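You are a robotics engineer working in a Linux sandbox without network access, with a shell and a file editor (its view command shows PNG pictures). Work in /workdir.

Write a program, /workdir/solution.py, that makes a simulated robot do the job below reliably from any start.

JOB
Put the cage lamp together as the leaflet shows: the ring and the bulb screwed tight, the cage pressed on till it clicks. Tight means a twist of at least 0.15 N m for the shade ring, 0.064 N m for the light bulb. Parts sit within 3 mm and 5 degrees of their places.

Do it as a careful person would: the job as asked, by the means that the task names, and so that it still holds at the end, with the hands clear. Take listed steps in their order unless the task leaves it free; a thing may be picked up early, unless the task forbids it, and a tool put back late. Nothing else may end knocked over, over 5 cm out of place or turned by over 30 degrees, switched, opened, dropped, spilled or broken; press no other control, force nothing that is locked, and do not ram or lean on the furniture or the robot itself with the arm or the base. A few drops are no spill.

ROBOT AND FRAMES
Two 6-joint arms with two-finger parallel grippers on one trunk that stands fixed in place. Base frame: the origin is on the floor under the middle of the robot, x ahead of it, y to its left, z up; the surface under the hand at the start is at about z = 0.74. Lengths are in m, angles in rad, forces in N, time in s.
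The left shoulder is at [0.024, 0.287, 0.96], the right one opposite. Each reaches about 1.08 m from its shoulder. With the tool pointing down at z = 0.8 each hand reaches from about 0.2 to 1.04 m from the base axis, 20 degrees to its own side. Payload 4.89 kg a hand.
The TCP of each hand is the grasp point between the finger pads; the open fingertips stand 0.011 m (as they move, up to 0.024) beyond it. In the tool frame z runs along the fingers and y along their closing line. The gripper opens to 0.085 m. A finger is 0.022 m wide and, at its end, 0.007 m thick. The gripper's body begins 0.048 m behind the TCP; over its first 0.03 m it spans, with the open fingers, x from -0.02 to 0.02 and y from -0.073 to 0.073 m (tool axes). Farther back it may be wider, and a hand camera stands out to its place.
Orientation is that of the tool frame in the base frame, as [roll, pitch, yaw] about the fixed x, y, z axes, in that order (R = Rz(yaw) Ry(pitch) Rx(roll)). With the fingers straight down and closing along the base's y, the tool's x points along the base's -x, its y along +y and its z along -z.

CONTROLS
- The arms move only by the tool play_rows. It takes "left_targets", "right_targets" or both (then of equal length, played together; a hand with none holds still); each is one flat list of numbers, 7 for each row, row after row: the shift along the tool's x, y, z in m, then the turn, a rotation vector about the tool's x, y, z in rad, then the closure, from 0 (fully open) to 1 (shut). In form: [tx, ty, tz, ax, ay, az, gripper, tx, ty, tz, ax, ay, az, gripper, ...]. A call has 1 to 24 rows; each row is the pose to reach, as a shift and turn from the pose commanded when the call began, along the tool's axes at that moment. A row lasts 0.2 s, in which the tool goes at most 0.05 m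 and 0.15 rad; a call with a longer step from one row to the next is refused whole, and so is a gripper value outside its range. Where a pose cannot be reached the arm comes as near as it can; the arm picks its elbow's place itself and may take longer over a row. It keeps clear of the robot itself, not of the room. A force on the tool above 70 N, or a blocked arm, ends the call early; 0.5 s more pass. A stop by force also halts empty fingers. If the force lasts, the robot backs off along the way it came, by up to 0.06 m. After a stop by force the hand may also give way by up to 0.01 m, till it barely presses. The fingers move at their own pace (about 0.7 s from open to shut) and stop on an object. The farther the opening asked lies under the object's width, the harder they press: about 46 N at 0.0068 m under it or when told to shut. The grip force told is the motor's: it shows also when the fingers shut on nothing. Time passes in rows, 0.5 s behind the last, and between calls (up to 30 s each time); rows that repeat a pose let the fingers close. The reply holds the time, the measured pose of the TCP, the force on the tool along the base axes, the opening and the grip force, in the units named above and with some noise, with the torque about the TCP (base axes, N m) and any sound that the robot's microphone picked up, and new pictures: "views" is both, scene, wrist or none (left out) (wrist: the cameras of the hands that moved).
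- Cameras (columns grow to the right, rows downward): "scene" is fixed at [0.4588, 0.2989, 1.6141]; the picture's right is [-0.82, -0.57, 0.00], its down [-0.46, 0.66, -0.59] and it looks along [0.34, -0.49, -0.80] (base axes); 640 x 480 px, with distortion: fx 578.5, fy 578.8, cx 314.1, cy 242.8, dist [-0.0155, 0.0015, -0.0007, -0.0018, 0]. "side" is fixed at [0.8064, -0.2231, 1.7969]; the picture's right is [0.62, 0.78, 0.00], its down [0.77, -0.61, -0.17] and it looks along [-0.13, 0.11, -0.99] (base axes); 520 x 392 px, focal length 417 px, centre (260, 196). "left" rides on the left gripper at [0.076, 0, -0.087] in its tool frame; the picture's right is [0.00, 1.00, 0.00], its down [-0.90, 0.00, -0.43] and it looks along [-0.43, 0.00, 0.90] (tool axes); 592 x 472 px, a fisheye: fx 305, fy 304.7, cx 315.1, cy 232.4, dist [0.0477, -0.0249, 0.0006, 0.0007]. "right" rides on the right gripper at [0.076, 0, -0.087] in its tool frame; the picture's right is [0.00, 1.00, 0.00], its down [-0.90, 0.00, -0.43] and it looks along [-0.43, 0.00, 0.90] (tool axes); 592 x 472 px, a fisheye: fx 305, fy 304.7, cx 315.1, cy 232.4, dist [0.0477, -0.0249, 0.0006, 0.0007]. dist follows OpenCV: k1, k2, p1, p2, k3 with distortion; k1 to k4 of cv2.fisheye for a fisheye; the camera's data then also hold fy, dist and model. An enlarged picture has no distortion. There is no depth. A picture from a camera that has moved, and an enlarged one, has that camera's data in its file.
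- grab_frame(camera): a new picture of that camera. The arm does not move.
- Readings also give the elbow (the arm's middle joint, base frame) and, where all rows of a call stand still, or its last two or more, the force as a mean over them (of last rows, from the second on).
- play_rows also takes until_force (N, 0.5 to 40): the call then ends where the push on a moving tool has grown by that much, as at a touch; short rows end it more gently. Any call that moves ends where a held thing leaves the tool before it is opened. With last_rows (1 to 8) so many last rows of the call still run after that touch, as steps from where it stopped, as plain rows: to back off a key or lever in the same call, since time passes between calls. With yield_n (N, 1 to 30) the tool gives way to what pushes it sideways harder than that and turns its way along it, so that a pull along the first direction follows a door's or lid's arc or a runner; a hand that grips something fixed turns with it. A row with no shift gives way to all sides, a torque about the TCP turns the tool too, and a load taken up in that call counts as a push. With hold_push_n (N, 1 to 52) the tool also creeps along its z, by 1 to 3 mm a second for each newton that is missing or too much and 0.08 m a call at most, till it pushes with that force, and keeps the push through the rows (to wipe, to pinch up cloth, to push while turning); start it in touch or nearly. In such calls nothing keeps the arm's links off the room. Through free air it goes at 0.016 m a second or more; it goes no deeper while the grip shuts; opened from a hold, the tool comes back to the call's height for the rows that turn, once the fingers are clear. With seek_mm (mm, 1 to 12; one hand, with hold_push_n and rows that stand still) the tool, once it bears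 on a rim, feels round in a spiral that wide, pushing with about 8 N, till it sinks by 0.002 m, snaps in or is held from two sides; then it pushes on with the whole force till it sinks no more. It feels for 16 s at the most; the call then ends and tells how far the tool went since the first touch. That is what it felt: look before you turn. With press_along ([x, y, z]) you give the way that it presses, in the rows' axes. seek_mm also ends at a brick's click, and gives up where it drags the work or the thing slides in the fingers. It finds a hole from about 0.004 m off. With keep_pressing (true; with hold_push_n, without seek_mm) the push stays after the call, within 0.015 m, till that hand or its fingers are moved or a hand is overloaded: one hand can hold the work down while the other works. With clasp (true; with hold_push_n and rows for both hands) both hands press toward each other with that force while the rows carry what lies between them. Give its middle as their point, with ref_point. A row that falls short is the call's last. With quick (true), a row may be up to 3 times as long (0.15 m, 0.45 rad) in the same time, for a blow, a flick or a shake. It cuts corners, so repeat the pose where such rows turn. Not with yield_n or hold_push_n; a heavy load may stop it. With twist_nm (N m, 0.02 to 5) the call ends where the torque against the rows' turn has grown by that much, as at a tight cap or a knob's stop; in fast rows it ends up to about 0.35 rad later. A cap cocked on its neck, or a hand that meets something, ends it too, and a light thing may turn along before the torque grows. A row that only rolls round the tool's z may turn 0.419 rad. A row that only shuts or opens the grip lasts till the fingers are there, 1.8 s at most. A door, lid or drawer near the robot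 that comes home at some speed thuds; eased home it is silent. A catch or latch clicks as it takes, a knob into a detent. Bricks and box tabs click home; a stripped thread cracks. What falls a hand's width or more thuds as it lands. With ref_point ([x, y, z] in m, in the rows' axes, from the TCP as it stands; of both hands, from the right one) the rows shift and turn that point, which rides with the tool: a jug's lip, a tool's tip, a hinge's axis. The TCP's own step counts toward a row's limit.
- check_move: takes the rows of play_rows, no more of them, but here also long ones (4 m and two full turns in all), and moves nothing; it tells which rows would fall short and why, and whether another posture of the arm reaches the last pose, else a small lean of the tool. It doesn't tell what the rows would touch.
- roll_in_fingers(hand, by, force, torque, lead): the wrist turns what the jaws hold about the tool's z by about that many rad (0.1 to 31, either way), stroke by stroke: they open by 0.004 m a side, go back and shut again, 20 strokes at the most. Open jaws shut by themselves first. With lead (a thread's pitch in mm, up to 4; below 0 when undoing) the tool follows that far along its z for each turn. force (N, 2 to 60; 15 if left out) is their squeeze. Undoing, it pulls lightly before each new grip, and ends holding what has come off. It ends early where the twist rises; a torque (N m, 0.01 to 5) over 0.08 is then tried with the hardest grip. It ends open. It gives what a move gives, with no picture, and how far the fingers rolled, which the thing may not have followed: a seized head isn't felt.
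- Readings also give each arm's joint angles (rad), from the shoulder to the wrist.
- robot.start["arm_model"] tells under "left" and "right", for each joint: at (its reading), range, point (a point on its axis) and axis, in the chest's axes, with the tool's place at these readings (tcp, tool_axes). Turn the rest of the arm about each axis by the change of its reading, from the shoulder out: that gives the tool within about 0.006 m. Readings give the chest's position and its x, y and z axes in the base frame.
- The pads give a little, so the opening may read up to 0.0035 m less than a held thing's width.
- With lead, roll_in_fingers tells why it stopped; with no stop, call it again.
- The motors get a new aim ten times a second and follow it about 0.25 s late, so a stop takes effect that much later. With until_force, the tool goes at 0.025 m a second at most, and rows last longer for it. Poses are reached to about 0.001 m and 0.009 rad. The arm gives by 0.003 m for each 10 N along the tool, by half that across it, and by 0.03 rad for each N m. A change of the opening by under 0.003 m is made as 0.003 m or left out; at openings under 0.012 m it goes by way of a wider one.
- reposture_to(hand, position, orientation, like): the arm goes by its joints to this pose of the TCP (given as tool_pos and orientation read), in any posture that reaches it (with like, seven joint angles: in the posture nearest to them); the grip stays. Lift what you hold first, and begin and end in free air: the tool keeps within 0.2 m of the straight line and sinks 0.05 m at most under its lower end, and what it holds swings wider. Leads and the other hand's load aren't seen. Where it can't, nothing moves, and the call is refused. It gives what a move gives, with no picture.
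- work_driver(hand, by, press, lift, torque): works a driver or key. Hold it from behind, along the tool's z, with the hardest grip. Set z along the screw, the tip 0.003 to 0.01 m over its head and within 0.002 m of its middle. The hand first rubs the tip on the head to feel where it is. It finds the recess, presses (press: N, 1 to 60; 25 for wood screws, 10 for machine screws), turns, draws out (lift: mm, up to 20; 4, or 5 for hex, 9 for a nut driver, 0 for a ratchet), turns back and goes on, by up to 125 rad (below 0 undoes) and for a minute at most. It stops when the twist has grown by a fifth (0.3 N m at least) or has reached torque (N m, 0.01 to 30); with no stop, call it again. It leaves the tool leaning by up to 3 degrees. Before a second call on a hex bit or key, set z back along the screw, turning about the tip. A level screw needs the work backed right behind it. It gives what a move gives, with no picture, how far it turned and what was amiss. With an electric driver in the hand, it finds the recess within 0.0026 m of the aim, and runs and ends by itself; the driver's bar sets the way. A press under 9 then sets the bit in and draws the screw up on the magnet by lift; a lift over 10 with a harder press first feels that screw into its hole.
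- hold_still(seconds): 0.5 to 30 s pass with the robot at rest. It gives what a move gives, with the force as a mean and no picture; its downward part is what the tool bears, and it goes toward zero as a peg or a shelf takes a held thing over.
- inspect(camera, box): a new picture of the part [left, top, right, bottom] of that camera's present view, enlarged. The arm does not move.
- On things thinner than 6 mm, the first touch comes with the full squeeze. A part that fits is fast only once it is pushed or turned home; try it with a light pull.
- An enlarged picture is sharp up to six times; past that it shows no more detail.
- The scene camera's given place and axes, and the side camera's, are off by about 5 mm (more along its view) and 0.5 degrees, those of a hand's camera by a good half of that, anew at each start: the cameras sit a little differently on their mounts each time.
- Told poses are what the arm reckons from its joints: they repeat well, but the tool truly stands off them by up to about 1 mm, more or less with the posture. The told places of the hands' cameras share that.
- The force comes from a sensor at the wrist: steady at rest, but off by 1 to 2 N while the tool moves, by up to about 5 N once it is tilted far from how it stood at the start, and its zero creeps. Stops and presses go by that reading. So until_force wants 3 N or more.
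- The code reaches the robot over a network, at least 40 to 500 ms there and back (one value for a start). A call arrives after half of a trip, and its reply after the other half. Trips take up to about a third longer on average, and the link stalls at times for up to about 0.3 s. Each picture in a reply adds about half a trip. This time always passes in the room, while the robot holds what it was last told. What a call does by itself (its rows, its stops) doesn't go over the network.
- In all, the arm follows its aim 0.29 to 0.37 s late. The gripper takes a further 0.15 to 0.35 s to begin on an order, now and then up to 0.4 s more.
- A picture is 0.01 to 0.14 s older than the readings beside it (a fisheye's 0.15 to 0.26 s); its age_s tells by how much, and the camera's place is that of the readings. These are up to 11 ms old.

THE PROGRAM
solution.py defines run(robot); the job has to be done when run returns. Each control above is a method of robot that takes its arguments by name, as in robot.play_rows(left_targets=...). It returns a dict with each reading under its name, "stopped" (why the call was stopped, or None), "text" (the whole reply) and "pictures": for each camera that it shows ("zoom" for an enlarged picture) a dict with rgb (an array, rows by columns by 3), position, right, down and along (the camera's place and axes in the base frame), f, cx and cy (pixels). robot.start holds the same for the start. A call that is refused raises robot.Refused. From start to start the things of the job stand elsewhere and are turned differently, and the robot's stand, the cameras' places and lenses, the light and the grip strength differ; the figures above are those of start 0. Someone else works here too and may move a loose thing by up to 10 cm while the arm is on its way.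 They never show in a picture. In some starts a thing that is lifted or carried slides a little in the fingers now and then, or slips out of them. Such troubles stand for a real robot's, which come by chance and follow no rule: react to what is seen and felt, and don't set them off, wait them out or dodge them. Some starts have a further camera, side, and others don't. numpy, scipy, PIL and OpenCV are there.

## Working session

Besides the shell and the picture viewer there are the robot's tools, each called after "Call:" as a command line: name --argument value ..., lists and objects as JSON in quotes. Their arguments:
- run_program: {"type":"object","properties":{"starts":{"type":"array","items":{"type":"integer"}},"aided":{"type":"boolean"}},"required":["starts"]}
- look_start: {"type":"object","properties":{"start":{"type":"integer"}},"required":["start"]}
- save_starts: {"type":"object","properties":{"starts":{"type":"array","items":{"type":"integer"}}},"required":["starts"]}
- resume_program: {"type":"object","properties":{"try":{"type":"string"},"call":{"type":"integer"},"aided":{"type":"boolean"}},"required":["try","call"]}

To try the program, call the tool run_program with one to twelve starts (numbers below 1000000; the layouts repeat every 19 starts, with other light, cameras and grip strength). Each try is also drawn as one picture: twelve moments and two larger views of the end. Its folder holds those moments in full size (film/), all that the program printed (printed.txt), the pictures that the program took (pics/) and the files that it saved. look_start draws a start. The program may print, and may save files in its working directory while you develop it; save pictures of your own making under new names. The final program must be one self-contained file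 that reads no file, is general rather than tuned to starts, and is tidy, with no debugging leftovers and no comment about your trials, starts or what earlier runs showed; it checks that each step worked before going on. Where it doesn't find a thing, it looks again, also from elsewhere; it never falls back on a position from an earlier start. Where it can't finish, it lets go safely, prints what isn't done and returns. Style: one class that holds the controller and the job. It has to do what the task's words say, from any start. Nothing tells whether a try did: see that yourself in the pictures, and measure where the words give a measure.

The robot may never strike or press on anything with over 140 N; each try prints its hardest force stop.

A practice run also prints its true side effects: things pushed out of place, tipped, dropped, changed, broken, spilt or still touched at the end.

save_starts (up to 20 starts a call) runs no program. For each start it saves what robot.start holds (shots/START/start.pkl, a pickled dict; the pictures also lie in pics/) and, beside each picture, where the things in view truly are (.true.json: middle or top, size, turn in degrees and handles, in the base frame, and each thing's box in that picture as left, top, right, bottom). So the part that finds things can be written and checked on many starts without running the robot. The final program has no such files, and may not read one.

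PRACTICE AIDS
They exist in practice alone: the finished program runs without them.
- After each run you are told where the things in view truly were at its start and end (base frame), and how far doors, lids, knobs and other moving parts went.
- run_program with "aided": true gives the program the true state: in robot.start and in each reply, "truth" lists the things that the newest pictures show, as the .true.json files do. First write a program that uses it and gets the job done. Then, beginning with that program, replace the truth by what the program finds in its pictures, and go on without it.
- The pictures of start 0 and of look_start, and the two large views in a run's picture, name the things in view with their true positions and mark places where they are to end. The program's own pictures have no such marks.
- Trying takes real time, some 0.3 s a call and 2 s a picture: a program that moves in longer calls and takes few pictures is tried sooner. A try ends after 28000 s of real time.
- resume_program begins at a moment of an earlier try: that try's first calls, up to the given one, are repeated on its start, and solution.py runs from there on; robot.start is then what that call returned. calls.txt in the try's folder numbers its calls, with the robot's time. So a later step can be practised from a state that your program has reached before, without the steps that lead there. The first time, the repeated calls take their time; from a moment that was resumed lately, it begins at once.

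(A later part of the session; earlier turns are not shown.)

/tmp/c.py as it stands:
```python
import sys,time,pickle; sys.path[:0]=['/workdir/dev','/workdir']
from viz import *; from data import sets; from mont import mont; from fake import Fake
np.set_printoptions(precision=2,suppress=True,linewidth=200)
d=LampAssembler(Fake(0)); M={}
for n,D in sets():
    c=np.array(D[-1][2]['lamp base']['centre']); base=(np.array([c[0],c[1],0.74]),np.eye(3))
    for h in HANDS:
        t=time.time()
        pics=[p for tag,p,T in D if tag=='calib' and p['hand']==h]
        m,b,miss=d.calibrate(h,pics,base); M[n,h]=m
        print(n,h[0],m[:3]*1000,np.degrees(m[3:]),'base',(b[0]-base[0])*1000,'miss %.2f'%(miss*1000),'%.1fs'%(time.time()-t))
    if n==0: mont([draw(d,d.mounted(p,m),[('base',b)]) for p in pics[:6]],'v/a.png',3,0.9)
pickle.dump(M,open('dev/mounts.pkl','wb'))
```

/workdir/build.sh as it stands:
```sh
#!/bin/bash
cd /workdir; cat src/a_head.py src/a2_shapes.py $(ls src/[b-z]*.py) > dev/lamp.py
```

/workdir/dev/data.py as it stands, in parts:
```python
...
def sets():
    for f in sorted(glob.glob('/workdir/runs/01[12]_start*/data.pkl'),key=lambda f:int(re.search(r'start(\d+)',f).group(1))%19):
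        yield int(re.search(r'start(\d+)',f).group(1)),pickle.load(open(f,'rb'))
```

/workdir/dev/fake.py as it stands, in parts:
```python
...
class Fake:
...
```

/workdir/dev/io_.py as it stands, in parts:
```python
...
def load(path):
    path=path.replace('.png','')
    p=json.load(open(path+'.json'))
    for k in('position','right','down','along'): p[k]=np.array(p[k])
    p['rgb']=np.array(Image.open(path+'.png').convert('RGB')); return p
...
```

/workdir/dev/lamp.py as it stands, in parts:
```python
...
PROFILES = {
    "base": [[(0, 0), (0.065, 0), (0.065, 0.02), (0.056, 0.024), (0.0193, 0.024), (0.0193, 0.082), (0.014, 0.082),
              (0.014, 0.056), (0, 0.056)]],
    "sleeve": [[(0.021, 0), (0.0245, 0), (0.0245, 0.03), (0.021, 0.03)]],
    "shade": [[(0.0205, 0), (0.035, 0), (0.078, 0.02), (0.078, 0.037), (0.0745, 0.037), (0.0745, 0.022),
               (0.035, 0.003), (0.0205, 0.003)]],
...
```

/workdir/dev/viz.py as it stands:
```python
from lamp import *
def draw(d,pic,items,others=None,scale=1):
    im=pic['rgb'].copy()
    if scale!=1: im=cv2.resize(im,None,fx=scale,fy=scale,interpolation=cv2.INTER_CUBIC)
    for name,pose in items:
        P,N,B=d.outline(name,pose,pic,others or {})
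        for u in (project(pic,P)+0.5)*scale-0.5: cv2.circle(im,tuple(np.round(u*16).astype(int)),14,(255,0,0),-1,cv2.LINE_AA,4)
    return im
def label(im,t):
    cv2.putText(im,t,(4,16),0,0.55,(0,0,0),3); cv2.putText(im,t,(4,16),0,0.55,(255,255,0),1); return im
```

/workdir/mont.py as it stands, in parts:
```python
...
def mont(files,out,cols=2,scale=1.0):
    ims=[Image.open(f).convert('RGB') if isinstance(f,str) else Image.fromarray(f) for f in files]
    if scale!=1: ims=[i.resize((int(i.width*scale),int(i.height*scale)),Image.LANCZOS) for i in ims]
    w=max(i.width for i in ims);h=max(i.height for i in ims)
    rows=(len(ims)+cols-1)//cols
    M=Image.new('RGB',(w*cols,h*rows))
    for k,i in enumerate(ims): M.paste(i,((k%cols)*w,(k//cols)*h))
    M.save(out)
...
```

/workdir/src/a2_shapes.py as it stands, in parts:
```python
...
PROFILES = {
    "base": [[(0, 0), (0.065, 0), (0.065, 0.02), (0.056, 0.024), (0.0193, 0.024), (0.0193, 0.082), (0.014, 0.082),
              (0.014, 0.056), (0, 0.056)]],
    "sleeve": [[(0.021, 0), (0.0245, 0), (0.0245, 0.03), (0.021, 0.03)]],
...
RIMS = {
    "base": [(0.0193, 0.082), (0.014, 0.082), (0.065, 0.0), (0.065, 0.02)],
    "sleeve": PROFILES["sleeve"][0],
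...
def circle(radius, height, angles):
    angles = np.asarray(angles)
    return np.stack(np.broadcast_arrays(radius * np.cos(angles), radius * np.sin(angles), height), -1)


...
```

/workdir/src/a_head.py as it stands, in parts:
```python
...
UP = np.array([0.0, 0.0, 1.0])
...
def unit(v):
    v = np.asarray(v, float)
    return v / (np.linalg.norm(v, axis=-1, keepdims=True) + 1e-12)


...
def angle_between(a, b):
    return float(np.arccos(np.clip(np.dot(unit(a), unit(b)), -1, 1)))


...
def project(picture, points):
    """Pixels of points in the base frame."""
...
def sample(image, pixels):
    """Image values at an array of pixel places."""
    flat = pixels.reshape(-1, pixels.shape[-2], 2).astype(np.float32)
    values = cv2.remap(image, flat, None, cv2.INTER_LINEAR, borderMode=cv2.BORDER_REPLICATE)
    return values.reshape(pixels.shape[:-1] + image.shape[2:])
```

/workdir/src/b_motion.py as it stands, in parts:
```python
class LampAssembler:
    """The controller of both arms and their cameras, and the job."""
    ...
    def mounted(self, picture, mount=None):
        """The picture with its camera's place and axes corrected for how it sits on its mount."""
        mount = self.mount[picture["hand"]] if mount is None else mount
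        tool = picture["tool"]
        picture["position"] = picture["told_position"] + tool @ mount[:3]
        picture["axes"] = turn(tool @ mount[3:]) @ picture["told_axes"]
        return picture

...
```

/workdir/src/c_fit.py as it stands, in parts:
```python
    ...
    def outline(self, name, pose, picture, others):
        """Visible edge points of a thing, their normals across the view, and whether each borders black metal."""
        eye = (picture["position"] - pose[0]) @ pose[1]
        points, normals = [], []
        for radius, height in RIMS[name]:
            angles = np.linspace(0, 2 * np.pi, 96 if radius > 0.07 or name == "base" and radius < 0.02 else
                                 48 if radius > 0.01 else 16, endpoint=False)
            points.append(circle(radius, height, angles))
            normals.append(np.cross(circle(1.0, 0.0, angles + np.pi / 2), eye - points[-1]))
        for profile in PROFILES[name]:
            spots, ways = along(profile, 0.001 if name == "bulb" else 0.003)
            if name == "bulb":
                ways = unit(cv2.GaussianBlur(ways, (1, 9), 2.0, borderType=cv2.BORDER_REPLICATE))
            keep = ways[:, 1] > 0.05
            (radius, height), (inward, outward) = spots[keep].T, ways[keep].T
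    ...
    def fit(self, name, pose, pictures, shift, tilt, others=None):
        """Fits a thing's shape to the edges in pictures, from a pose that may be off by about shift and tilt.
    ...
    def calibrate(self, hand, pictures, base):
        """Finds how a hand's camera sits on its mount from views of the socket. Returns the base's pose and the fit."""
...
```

View /workdir/v/a.png

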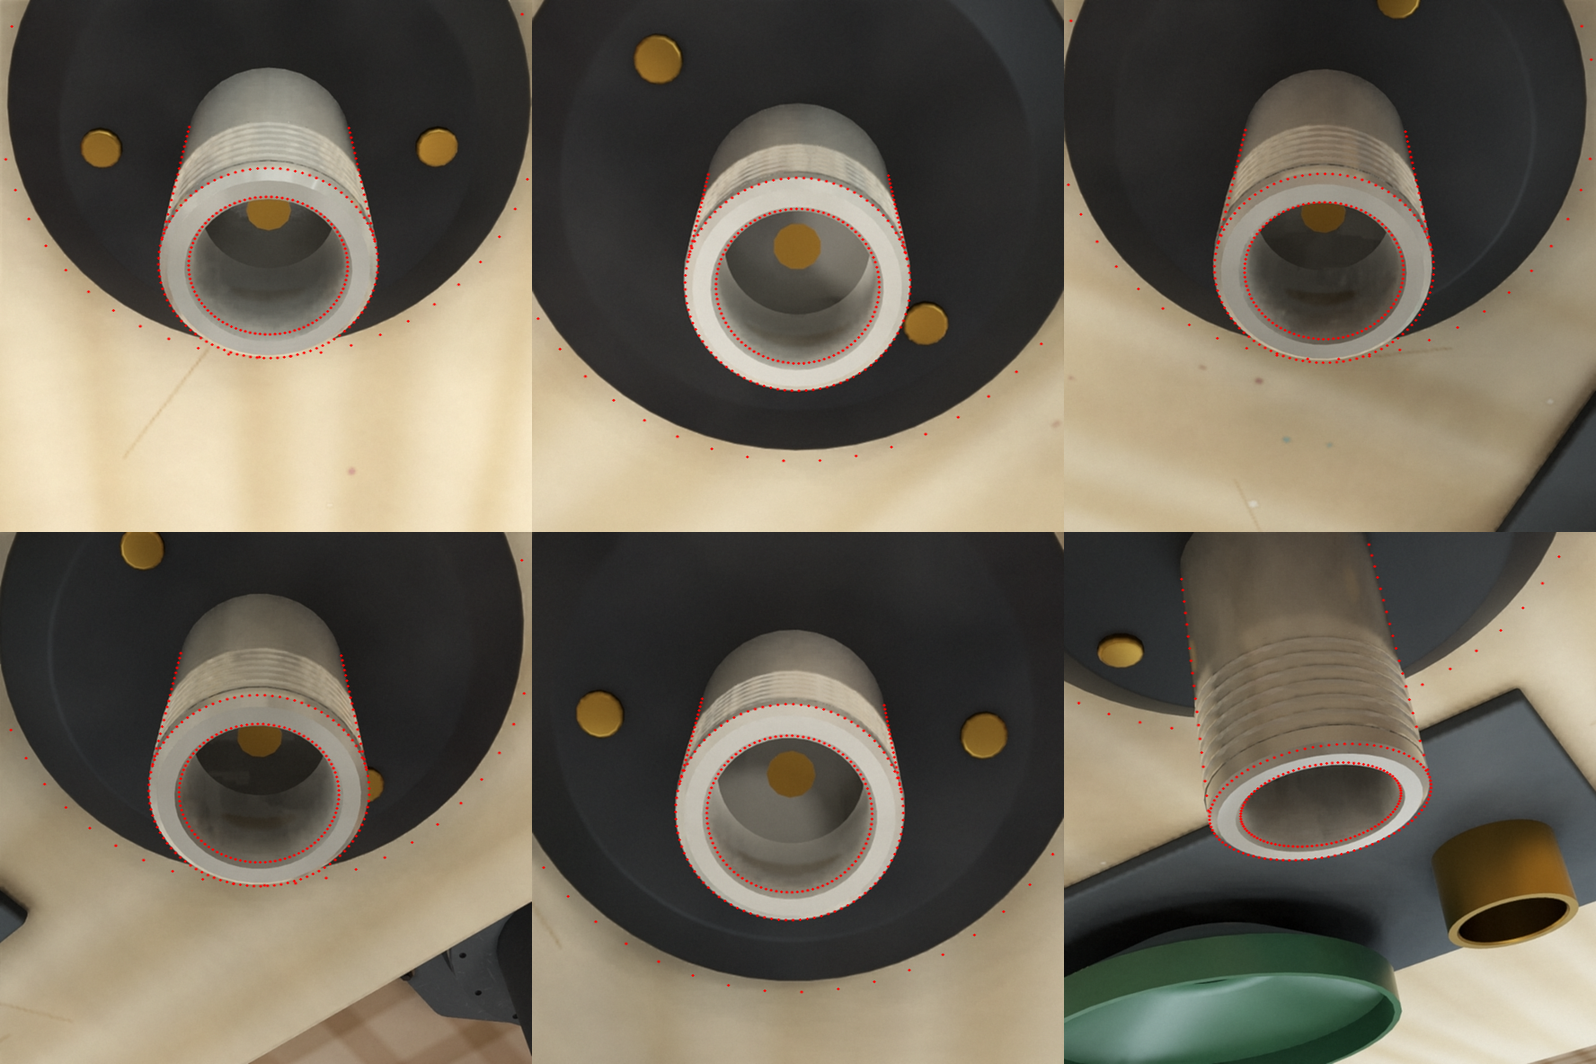

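```bash
cd /workdir; cat > dev/rimmap.py <<'EOF'
from viz import *
def rimmap(d,items,rr,hh,vis=None):
    """items: (pose,pic). mean normal gradient along circle (r,h)"""
    A=np.zeros((len(hh),len(rr))); W=np.zeros_like(A)
    a=np.linspace(0,2*np.pi,40,endpoint=False)
    R,H,An=np.meshgrid(rr,hh,a)
    L=circle(R,H,An); Tn=circle(1.0,0.0,An+np.pi/2)
    for pose,p in items:
        im=cv2.GaussianBlur(p['rgb'].astype(np.float32),(0,0),1.0)
        P=pose[0]+L@pose[1].T; T=Tn@pose[1].T
        u=project(p,P); t=unit(project(p,P+1e-4*T)-u); n=np.stack([-t[...,1],t[...,0]],-1)
        c1,c2=sample(im,u+n),sample(im,u-n); c3,c4=sample(im,u+t),sample(im,u-t)
        g=(np.linalg.norm(c1-c2,axis=-1)-2*np.linalg.norm(c3-c4,axis=-1)).clip(0)/((c1+c2).mean(-1)/2+25)
        ok=((u>2)&(u<np.array(im.shape[1::-1])-3)).all(-1)
        A+=(ok*g/(g+0.08)).sum(-1); W+=ok.sum(-1)
    return A/np.maximum(W,1)
def show(A,rr,hh,prof,k):
    im=cv2.applyColorMap((np.clip(A/A.max(),0,1)**1.3*255).astype(np.uint8),cv2.COLORMAP_INFERNO)[::-1,:,::-1]
    im=cv2.resize(im,None,fx=k,fy=k,interpolation=cv2.INTER_CUBIC); dr=rr[1]-rr[0]
    f=lambda r,h:(int(((r-rr[0])/dr+0.5)*k),int(((hh[-1]-h)/dr+0.5)*k))
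    for o in prof: cv2.polylines(im,[np.array([f(*q) for q in o])],True,(0,255,0),1)
    st=0.002 if rr[-1]-rr[0]<0.016 else 0.005 if rr[-1]-rr[0]<0.05 else 0.01
    for r in np.arange(0,0.1,st): x=f(r,0)[0]; cv2.line(im,(x,0),(x,6),(255,255,255)); cv2.putText(im,'%d'%round(r*1000),(x-6,18),0,0.35,(255,255,255))
    for h in np.arange(0,0.12,st): y=f(0,h)[1]; cv2.line(im,(0,y),(6,y),(255,255,255)); cv2.putText(im,'%d'%round(h*1000),(8,y+3),0,0.35,(255,255,255))
    return im
def peaks(A,rr,hh,n=8):
    from scipy.ndimage import maximum_filter
    i,j=np.nonzero(A==maximum_filter(A,7)); o=np.argsort(-A[i,j])[:n]
    return [(round(rr[j[k]]*1000,2).item(),round(hh[i[k]]*1000,2).item(),round(A[i[k],j[k]],2).item()) for k in o]
EOF
cat > /tmp/c2.py <<'EOF'
import sys,time,pickle; sys.path[:0]=['/workdir/dev','/workdir']
from rimmap import *; from data import sets; from mont import mont; from fake import Fake
d=LampAssembler(Fake(0)); items=[]
for n,D in sets():
    if n>8: break
    c=np.array(D[-1][2]['lamp base']['centre']); base=(np.array([c[0],c[1],0.74]),np.eye(3))
    h='left'; pics=[p for tag,p,T in D if tag=='calib' and p['hand']==h]
    m,b,miss=d.calibrate(h,pics,base); items+=[(b,d.mounted(p,m)) for p in pics]
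ims=[]
for rr,hh,k in[(np.arange(0.011,0.022,0.0001),np.arange(0.074,0.085,0.0001),4),(np.arange(0.01,0.07,0.0004),np.arange(-0.004,0.06,0.0004),3)]:
    A=rimmap(d,items,rr,hh); print(peaks(A,rr,hh)); ims.append(show(A,rr,hh,PROFILES['base'],k))
mont(ims,'v/a.png',2)
EOF
python3 /tmp/c2.py
```

```text
[(19.3, 81.7, 0.67), (14.7, 83.1, 0.66), (19.8, 80.6, 0.51), (13.7, 82.1, 0.49), (17.8, 83.1, 0.42), (19.9, 75.6, 0.3), (18.2, 85.0, 0.3), (19.1, 76.2, 0.29)]
[(64.0, 16.8, 0.73), (19.2, 24.8, 0.37), (19.6, 26.8, 0.36), (19.6, 59.6, 0.34), (13.6, 59.2, 0.28), (49.6, 25.2, 0.25), (19.6, 39.6, 0.2), (19.6, 48.4, 0.19)]
```

View /workdir/v/a.png

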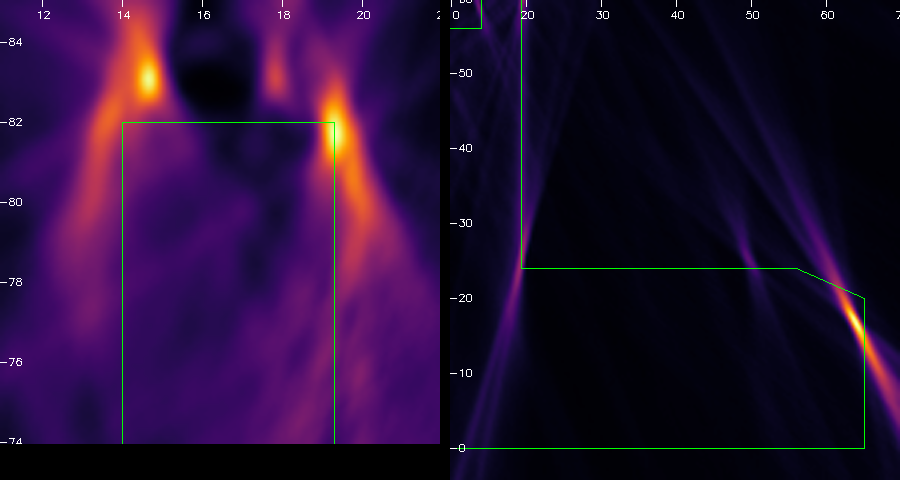

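```bash
cd /workdir; python3 - <<'EOF'
s=open('/workdir/src/a2_shapes.py').read()
s=s.replace("""[[(0, 0), (0.065, 0), (0.065, 0.02), (0.056, 0.024), (0.0193, 0.024), (0.0193, 0.082), (0.014, 0.082),
              (0.014, 0.056), (0, 0.056)]]""","""[[(0, 0), (0.0647, 0), (0.0647, 0.014), (0.05, 0.024), (0.0194, 0.024), (0.0194, 0.0805), (0.0179, 0.082),
              (0.0147, 0.082), (0.0137, 0.081), (0.0137, 0.058), (0, 0.058)]]""")
s=s.replace("[(0.0193, 0.082), (0.014, 0.082), (0.065, 0.0), (0.065, 0.02)]","[(0.0194, 0.0805), (0.0147, 0.082), (0.0194, 0.024), (0.0647, 0.0), (0.0647, 0.014)]")
open('/workdir/src/a2_shapes.py','w').write(s)
s=open('/workdir/src/c_fit.py').read()
s=s.replace("""96 if radius > 0.07 or name == "base" and radius < 0.02 else
                                 48 if radius > 0.01 else 16, endpoint=False)""","""int(min(96, 3000 * radius)), endpoint=False)""")
open('/workdir/src/c_fit.py','w').write(s)
EOF
./build.sh; python3 /tmp/c2.py; cat >> /tmp/c.py <<'EOF'
A=np.array(list(M.values())); print('mean',A.mean(0)*1000,'sd',A.std(0)*1000)
EOF
python3 /tmp/c.py | awk '{print $NF=="" ? "" : $0}' | tail -9
cat > /tmp/c3.py <<'EOF'
import sys,time,pickle; sys.path[:0]=['/workdir/dev','/workdir']
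from rimmap import *; from data import sets; from mont import mont; from fake import Fake
np.set_printoptions(precision=1,suppress=True,linewidth=200)
d=LampAssembler(Fake(0)); M=pickle.load(open('dev/mounts.pkl','rb'))
ims=[];ov=[]
for tag,name,h0,rr,hh,k in[('brass sleeve','sleeve',0.015,np.arange(0.016,0.03,0.0002),np.arange(-0.003,0.035,0.0002),2),('enamel shade','shade',0.018,np.arange(0.015,0.083,0.0003),np.arange(-0.003,0.042,0.0003),2),('shade ring','ring',0.009,np.arange(0.016,0.03,0.0002),np.arange(-0.003,0.022,0.0002),3)]:
    items=[];E=[]
    for n,D in sets():
        p,T=[(p,T) for t,p,T in D if t==tag][0]; d.mounted(p,M[n,p['hand']])
        c=np.array(T[tag]['centre']); pose=(c-UP*h0,np.eye(3))
        f,s=d.fit(name,pose,[p],[0.003,0.003,0.002],0.15 if name=='ring' else 0.01); items.append((f,p))
        E.append([*(f[0]+f[1][:,2]*h0-c)*1000,np.degrees(angle_between(f[1][:,2],UP))-T[tag]['tilt'],s*10])
    E=np.array(E); print(name,'mean',E.mean(0),'sd',E.std(0),'max',np.abs(E).max(0),'min score',E[:,4].min())
    A=rimmap(d,items,rr,hh); print(peaks(A,rr,hh)); ims.append(show(A,rr,hh,PROFILES[name],k)); ov.append(draw(d,items[3][1],[(name,items[3][0])]))
mont(ims+ov,'v/a.png',3,0.9)
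EOF
python3 /tmp/c3.py
```

```text
[(14.7, 81.8, 0.68), (19.5, 80.4, 0.64), (19.9, 79.0, 0.52), (13.9, 81.0, 0.47), (18.0, 81.9, 0.44), (13.4, 78.9, 0.4), (19.3, 75.0, 0.32), (19.1, 74.0, 0.3)]
[(64.0, 15.6, 0.74), (20.0, 59.6, 0.39), (19.2, 22.8, 0.36), (19.6, 24.4, 0.36), (13.6, 57.6, 0.28), (49.6, 24.4, 0.26), (19.6, 46.8, 0.19), (13.6, 2.8, 0.16)]
34 l [ 0.46 -2.34  0.89] [ 0.02 -0.04  0.02] base [ 0.01  1.15 -0.64] miss 0.33 0.4s
34 r [-1.56  0.15  2.35] [ 0.08  0.1  -0.  ] base [ 0.71 -0.46  0.14] miss 0.25 0.4s
35 l [-0.46 -0.03  2.13] [ 0.26 -0.08  0.  ] base [-0.06  0.04 -0.1 ] miss 0.19 0.4s
35 r [-1.4  -0.43  3.3 ] [ 0.12 -0.09 -0.01] base [-1.11 -0.   -0.05] miss 0.30 0.4s
36 l [0.68 1.02 0.33] [ 0.11  0.35 -0.01] base [-1.   -1.   -0.75] miss 0.27 0.4s
36 r [ 1.51 -2.48 -3.13] [ 0.08 -0.26  0.02] base [-0.57  0.44 -0.54] miss 0.15 0.4s
37 l [ 2.21 -1.7  -1.3 ] [0.1  0.2  0.01] base [-0.72 -0.67  0.1 ] miss 0.14 0.4s
37 r [ 1.17  2.31 -0.66] [-0.    0.15 -0.02] base [-0.12  1.58 -0.74] miss 0.19 0.4s
mean [-0.27 -0.12  0.42 -0.18  1.11  0.03] sd [1.69 1.77 2.23 2.81 3.16 0.3 ]
sleeve mean [-0.   0.2 -1.2  0.2  6.5] sd [0.8 0.9 0.4 0.  0.1] max [1.7 1.6 2.  0.3 6.9] min score 6.365466658830027
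[(20.8, 28.0, 0.85), (24.6, 30.2, 0.82), (23.4, 20.2, 0.53), (20.4, 1.4, 0.49), (18.2, 9.2, 0.4), (26.0, 13.2, 0.38), (25.4, 14.8, 0.37), (19.6, 18.6, 0.37)]
shade mean [-0.4  0.1 -0.5  0.1  8.2] sd [0.7 0.9 0.6 0.  0.1] max [1.6 1.8 1.6 0.1 8.3] min score 8.10257859247739Traceback (most recent call last):
  File "/tmp/c3.py", line 14, in <module>
    A=rimmap(d,items,rr,hh); print(peaks(A,rr,hh)); ims.append(show(A,rr,hh,PROFILES[name],k)); ov.append(draw(d,items[3][1],[(name,items[3][0])]))
  File "/workdir/dev/rimmap.py", line 12, in rimmap
    c1,c2=sample(im,u+n),sample(im,u-n); c3,c4=sample(im,u+t),sample(im,u-t)
          ~~~~~~^^^^^^^^
  File "/workdir/dev/lamp.py", line 64, in sample
    values = cv2.remap(image, flat, None, cv2.INTER_LINEAR, borderMode=cv2.BORDER_REPLICATE)
cv2.error: OpenCV(4.12.0) /io/opencv/modules/imgproc/src/imgwarp.cpp:1713: error: (-215:Assertion failed) dst.cols < SHRT_MAX && dst.rows < SHRT_MAX && src.cols < SHRT_MAX && src.rows < SHRT_MAX in function 'remap'
```

View /workdir/v/a.png

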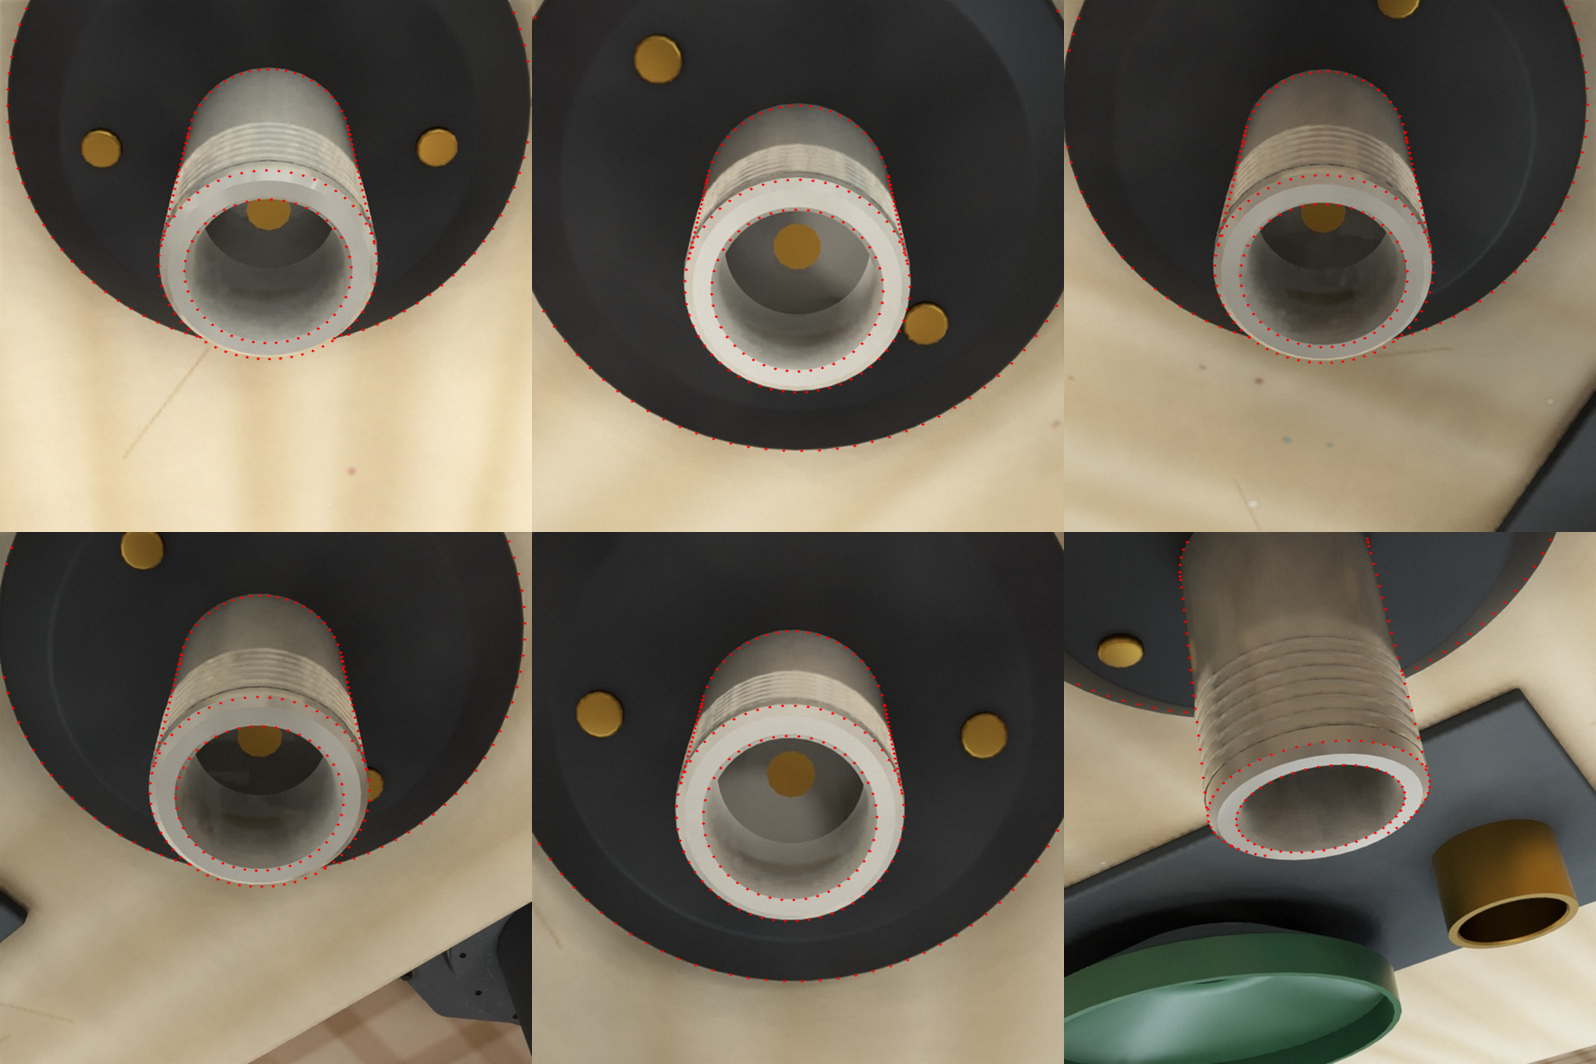

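```bash
cd /workdir && ls -la . src dev && cat src/a_head.py src/a2_shapes.py
```

```text
.:
total 56
drwxr-xr-x  9 agent agent 4096 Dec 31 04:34 .
drwxr-xr-x 22 root  root  4096 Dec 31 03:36 ..
-rwxr-xr-x  1 agent agent   94 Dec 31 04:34 build.sh
drwxr-xr-x  3 agent agent 4096 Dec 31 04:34 dev
-rwxr-xr-x  1 agent agent  207 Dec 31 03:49 last.sh
-rw-r--r--  1 agent agent  583 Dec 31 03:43 mont.py
drwxr-xr-x  2 agent agent 4096 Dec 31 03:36 pics
drwxr-xr-x 31 agent agent 4096 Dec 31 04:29 runs
drwxr-xr-x 21 agent agent 4096 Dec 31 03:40 shots
-rw-r--r--  1 agent agent 2479 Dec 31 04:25 solution.py
drwxr-xr-x  2 agent agent 4096 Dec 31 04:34 src
drwxr-xr-x  3 agent agent 4096 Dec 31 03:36 start0
-rw-r--r--  1 agent agent  574 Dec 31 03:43 summ.py
drwxr-xr-x  2 agent agent 4096 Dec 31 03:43 v

dev:
total 76
drwxr-xr-x 3 agent agent  4096 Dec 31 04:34 .
drwxr-xr-x 9 agent agent  4096 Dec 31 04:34 ..
drwxr-xr-x 2 agent agent  4096 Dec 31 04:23 __pycache__
-rw-r--r-- 1 agent agent  9288 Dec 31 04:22 core0.py
-rw-r--r-- 1 agent agent   244 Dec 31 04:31 data.py
-rw-r--r-- 1 agent agent   115 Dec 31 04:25 fake.py
-rw-r--r-- 1 agent agent   908 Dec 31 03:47 io_.py
-rw-r--r-- 1 agent agent 23246 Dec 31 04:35 lamp.py
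-rw-r--r-- 1 agent agent  3725 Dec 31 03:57 lib.py
-rw-r--r-- 1 agent agent  3325 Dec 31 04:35 mounts.pkl
-rw-r--r-- 1 agent agent  1888 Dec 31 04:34 rimmap.py
-rw-r--r-- 1 agent agent   518 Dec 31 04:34 viz.py

src:
total 36
drwxr-xr-x 2 agent agent  4096 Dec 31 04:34 .
drwxr-xr-x 9 agent agent  4096 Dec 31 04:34 ..
-rw-r--r-- 1 agent agent  3781 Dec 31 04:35 a2_shapes.py
-rw-r--r-- 1 agent agent  2121 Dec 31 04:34 a_head.py
-rw-r--r-- 1 agent agent  7339 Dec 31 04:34 b_motion.py
-rw-r--r-- 1 agent agent 10005 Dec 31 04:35 c_fit.py
"""Assembles the cage lamp: base, sleeve, shade, ring, bulb and cage, in the leaflet's order."""
import cv2
import numpy as np
from scipy.ndimage import gaussian_filter1d
from scipy.optimize import least_squares
from scipy.spatial.transform import Rotation, Slerp

UP = np.array([0.0, 0.0, 1.0])
HANDS = ("left", "right")
FULL_OPENING = 0.085
CAMERA_PLACE = np.array([0.076, 0.0, -0.087])


def unit(v):
    v = np.asarray(v, float)
    return v / (np.linalg.norm(v, axis=-1, keepdims=True) + 1e-12)


def turn(vector):
    return Rotation.from_rotvec(vector).as_matrix()


def turn_between(a, b):
    """The shortest rotation that takes the direction a to b."""
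    cross = np.cross(a, b)
    return turn(unit(cross) * np.arctan2(np.linalg.norm(cross), np.dot(a, b)))


def angle_between(a, b):
    return float(np.arccos(np.clip(np.dot(unit(a), unit(b)), -1, 1)))


def heading(angle):
    return np.array([np.cos(angle), np.sin(angle), 0.0])


def axes(z, x_hint):
    z = unit(z)
    x = unit(np.asarray(x_hint, float) - z * np.dot(x_hint, z))
    return np.column_stack([x, np.cross(z, x), z])


def pointing_down(yaw=0.0):
    """Tool axes with the fingers down; at yaw 0 the camera is on the robot's side."""
    return axes(-UP, -heading(yaw))


def project(picture, points):
    """Pixels of points in the base frame."""
    q = (points - picture["position"]) @ picture["axes"]
    if picture.get("model") == "fisheye":
        r = np.hypot(q[..., 0], q[..., 1]) + 1e-12
        t = np.arctan2(r, q[..., 2])
        scale = t * np.polyval([*picture["dist"][::-1], 1.0], t * t) / r
    else:
        scale = 1 / np.maximum(q[..., 2], 1e-3)
    return np.stack([picture["f"] * q[..., 0] * scale + picture["cx"],
                     picture.get("fy", picture["f"]) * q[..., 1] * scale + picture["cy"]], -1)


def sample(image, pixels):
    """Image values at an array of pixel places."""
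    flat = pixels.reshape(-1, pixels.shape[-2], 2).astype(np.float32)
    values = cv2.remap(image, flat, None, cv2.INTER_LINEAR, borderMode=cv2.BORDER_REPLICATE)
    return values.reshape(pixels.shape[:-1] + image.shape[2:])


# Outlines (radius, height) of the round things, anticlockwise from the foot, in m.
PROFILES = {
    "base": [[(0, 0), (0.0647, 0), (0.0647, 0.014), (0.05, 0.024), (0.0194, 0.024), (0.0194, 0.0805), (0.0179, 0.082),
              (0.0147, 0.082), (0.0137, 0.081), (0.0137, 0.058), (0, 0.058)]],
    "sleeve": [[(0.021, 0), (0.0245, 0), (0.0245, 0.03), (0.021, 0.03)]],
    "shade": [[(0.0205, 0), (0.035, 0), (0.078, 0.02), (0.078, 0.037), (0.0745, 0.037), (0.0745, 0.022),
               (0.035, 0.003), (0.0205, 0.003)]],
    "ring": [[(0.0198, 0), (0.0266, 0), (0.0266, 0.018), (0.0198, 0.018)]],
    "holder": [[(0.014, 0), (0.021, 0), (0.021, 0.018), (0.014, 0.018)]],
    "bulb": [[(0, 0), (0.008, 0.001), (0.0125, 0.005), (0.0125, 0.023), (0.0135, 0.024), (0.0155, 0.035),
              (0.0215, 0.047), (0.023, 0.054), (0.023, 0.061), (0.0203, 0.069), (0.015, 0.075), (0.008, 0.0792),
              (0, 0.08)]],
    "cage": [[(0.0278, 0), (0.033, 0), (0.033, 0.008), (0.0278, 0.008)],
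             [(0, 0.089), (0.012, 0.089), (0.012, 0.093), (0.0087, 0.093), (0.0087, 0.108), (0, 0.109)]],
}
CAGE_WIRE = [(0.0305, 0.008), (0.0305, 0.058), (0.0225, 0.081), (0.0115, 0.091)]
CAGE_HOOP = (0.0305, 0.046)
WIRE_RADIUS = 0.0013
# Circles (radius, height) that show as sharp edges.
RIMS = {
    "base": [(0.0194, 0.0805), (0.0147, 0.082), (0.0194, 0.024), (0.0647, 0.0), (0.0647, 0.014)],
    "sleeve": PROFILES["sleeve"][0],
    "shade": [(0.0205, 0.003), (0.078, 0.037), (0.0745, 0.037), (0.078, 0.02)],
    "ring": PROFILES["ring"][0],
    "holder": PROFILES["holder"][0],
    "bulb": [(0.0135, 0.024)],
    "cage": PROFILES["cage"][0] + [(0.0087, 0.093), (0.0087, 0.108)],
}
CELL = 0.00025


def distance_field(outlines):
    """Signed distance to the outlines over (height, radius), from 0.03 m below the foot."""
    inside = np.zeros((720, 480), np.uint8)
    for outline in outlines:
        cv2.fillPoly(inside, [np.round((np.array(outline) + [0, 0.03]) / CELL).astype(np.int32)], 1)
    return CELL * (cv2.distanceTransform(1 - inside, cv2.DIST_L2, 5) - cv2.distanceTransform(inside, cv2.DIST_L2, 5))


def circle(radius, height, angles):
    angles = np.asarray(angles)
    return np.stack(np.broadcast_arrays(radius * np.cos(angles), radius * np.sin(angles), height), -1)


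def along(corners, spacing):
    """Evenly spread points on a broken line, and its direction at each."""
    corners = np.array(corners, float)
    lengths = np.r_[0, np.cumsum(np.linalg.norm(np.diff(corners, axis=0), axis=1))]
    marks = np.arange(spacing / 2, lengths[-1], spacing)
    leg = np.searchsorted(lengths, marks) - 1
    ways = unit(np.diff(corners, axis=0))[leg]
    return corners[leg] + ways * (marks - lengths[leg])[:, None], ways


def cage_wires():
    """Points on the middle lines of the cage's wires, and the wires' directions."""
    lines = [[circle(r, h, k * np.pi / 3) for r, h in CAGE_WIRE] for k in range(6)]
    lines.append(circle(*CAGE_HOOP, np.arange(13) * np.pi / 6))
    points, ways = zip(*[along(line, 0.005) for line in lines])
    return np.vstack(points), np.vstack(ways)


def fingertip(opening):
    """How far the fingertips stand beyond the TCP."""
    return np.sqrt(0.0571 ** 2 - (opening / 2 - 0.005) ** 2) - 0.0329


def finger_sides(opening, z):
    """Inner and outer distance of a finger from the tool's axis at the heights z."""
    tip, half = fingertip(opening), opening / 2
    inner = np.interp(z, [-0.049, -0.048, tip - 0.04, tip], [0.0, 0.012, half, half])
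    outer = np.interp(z, [-0.075, -0.048, tip - 0.035, tip], [0.073, half + 0.032, half + 0.016, half + 0.007])
    return inner, outer


SOCKET_TOP = 0.082
MIDDLE = {"base": 0.082, "sleeve": 0.015, "shade": 0.003, "ring": 0.009, "holder": 0.009, "bulb": 0.045, "cage": 0.05}
```

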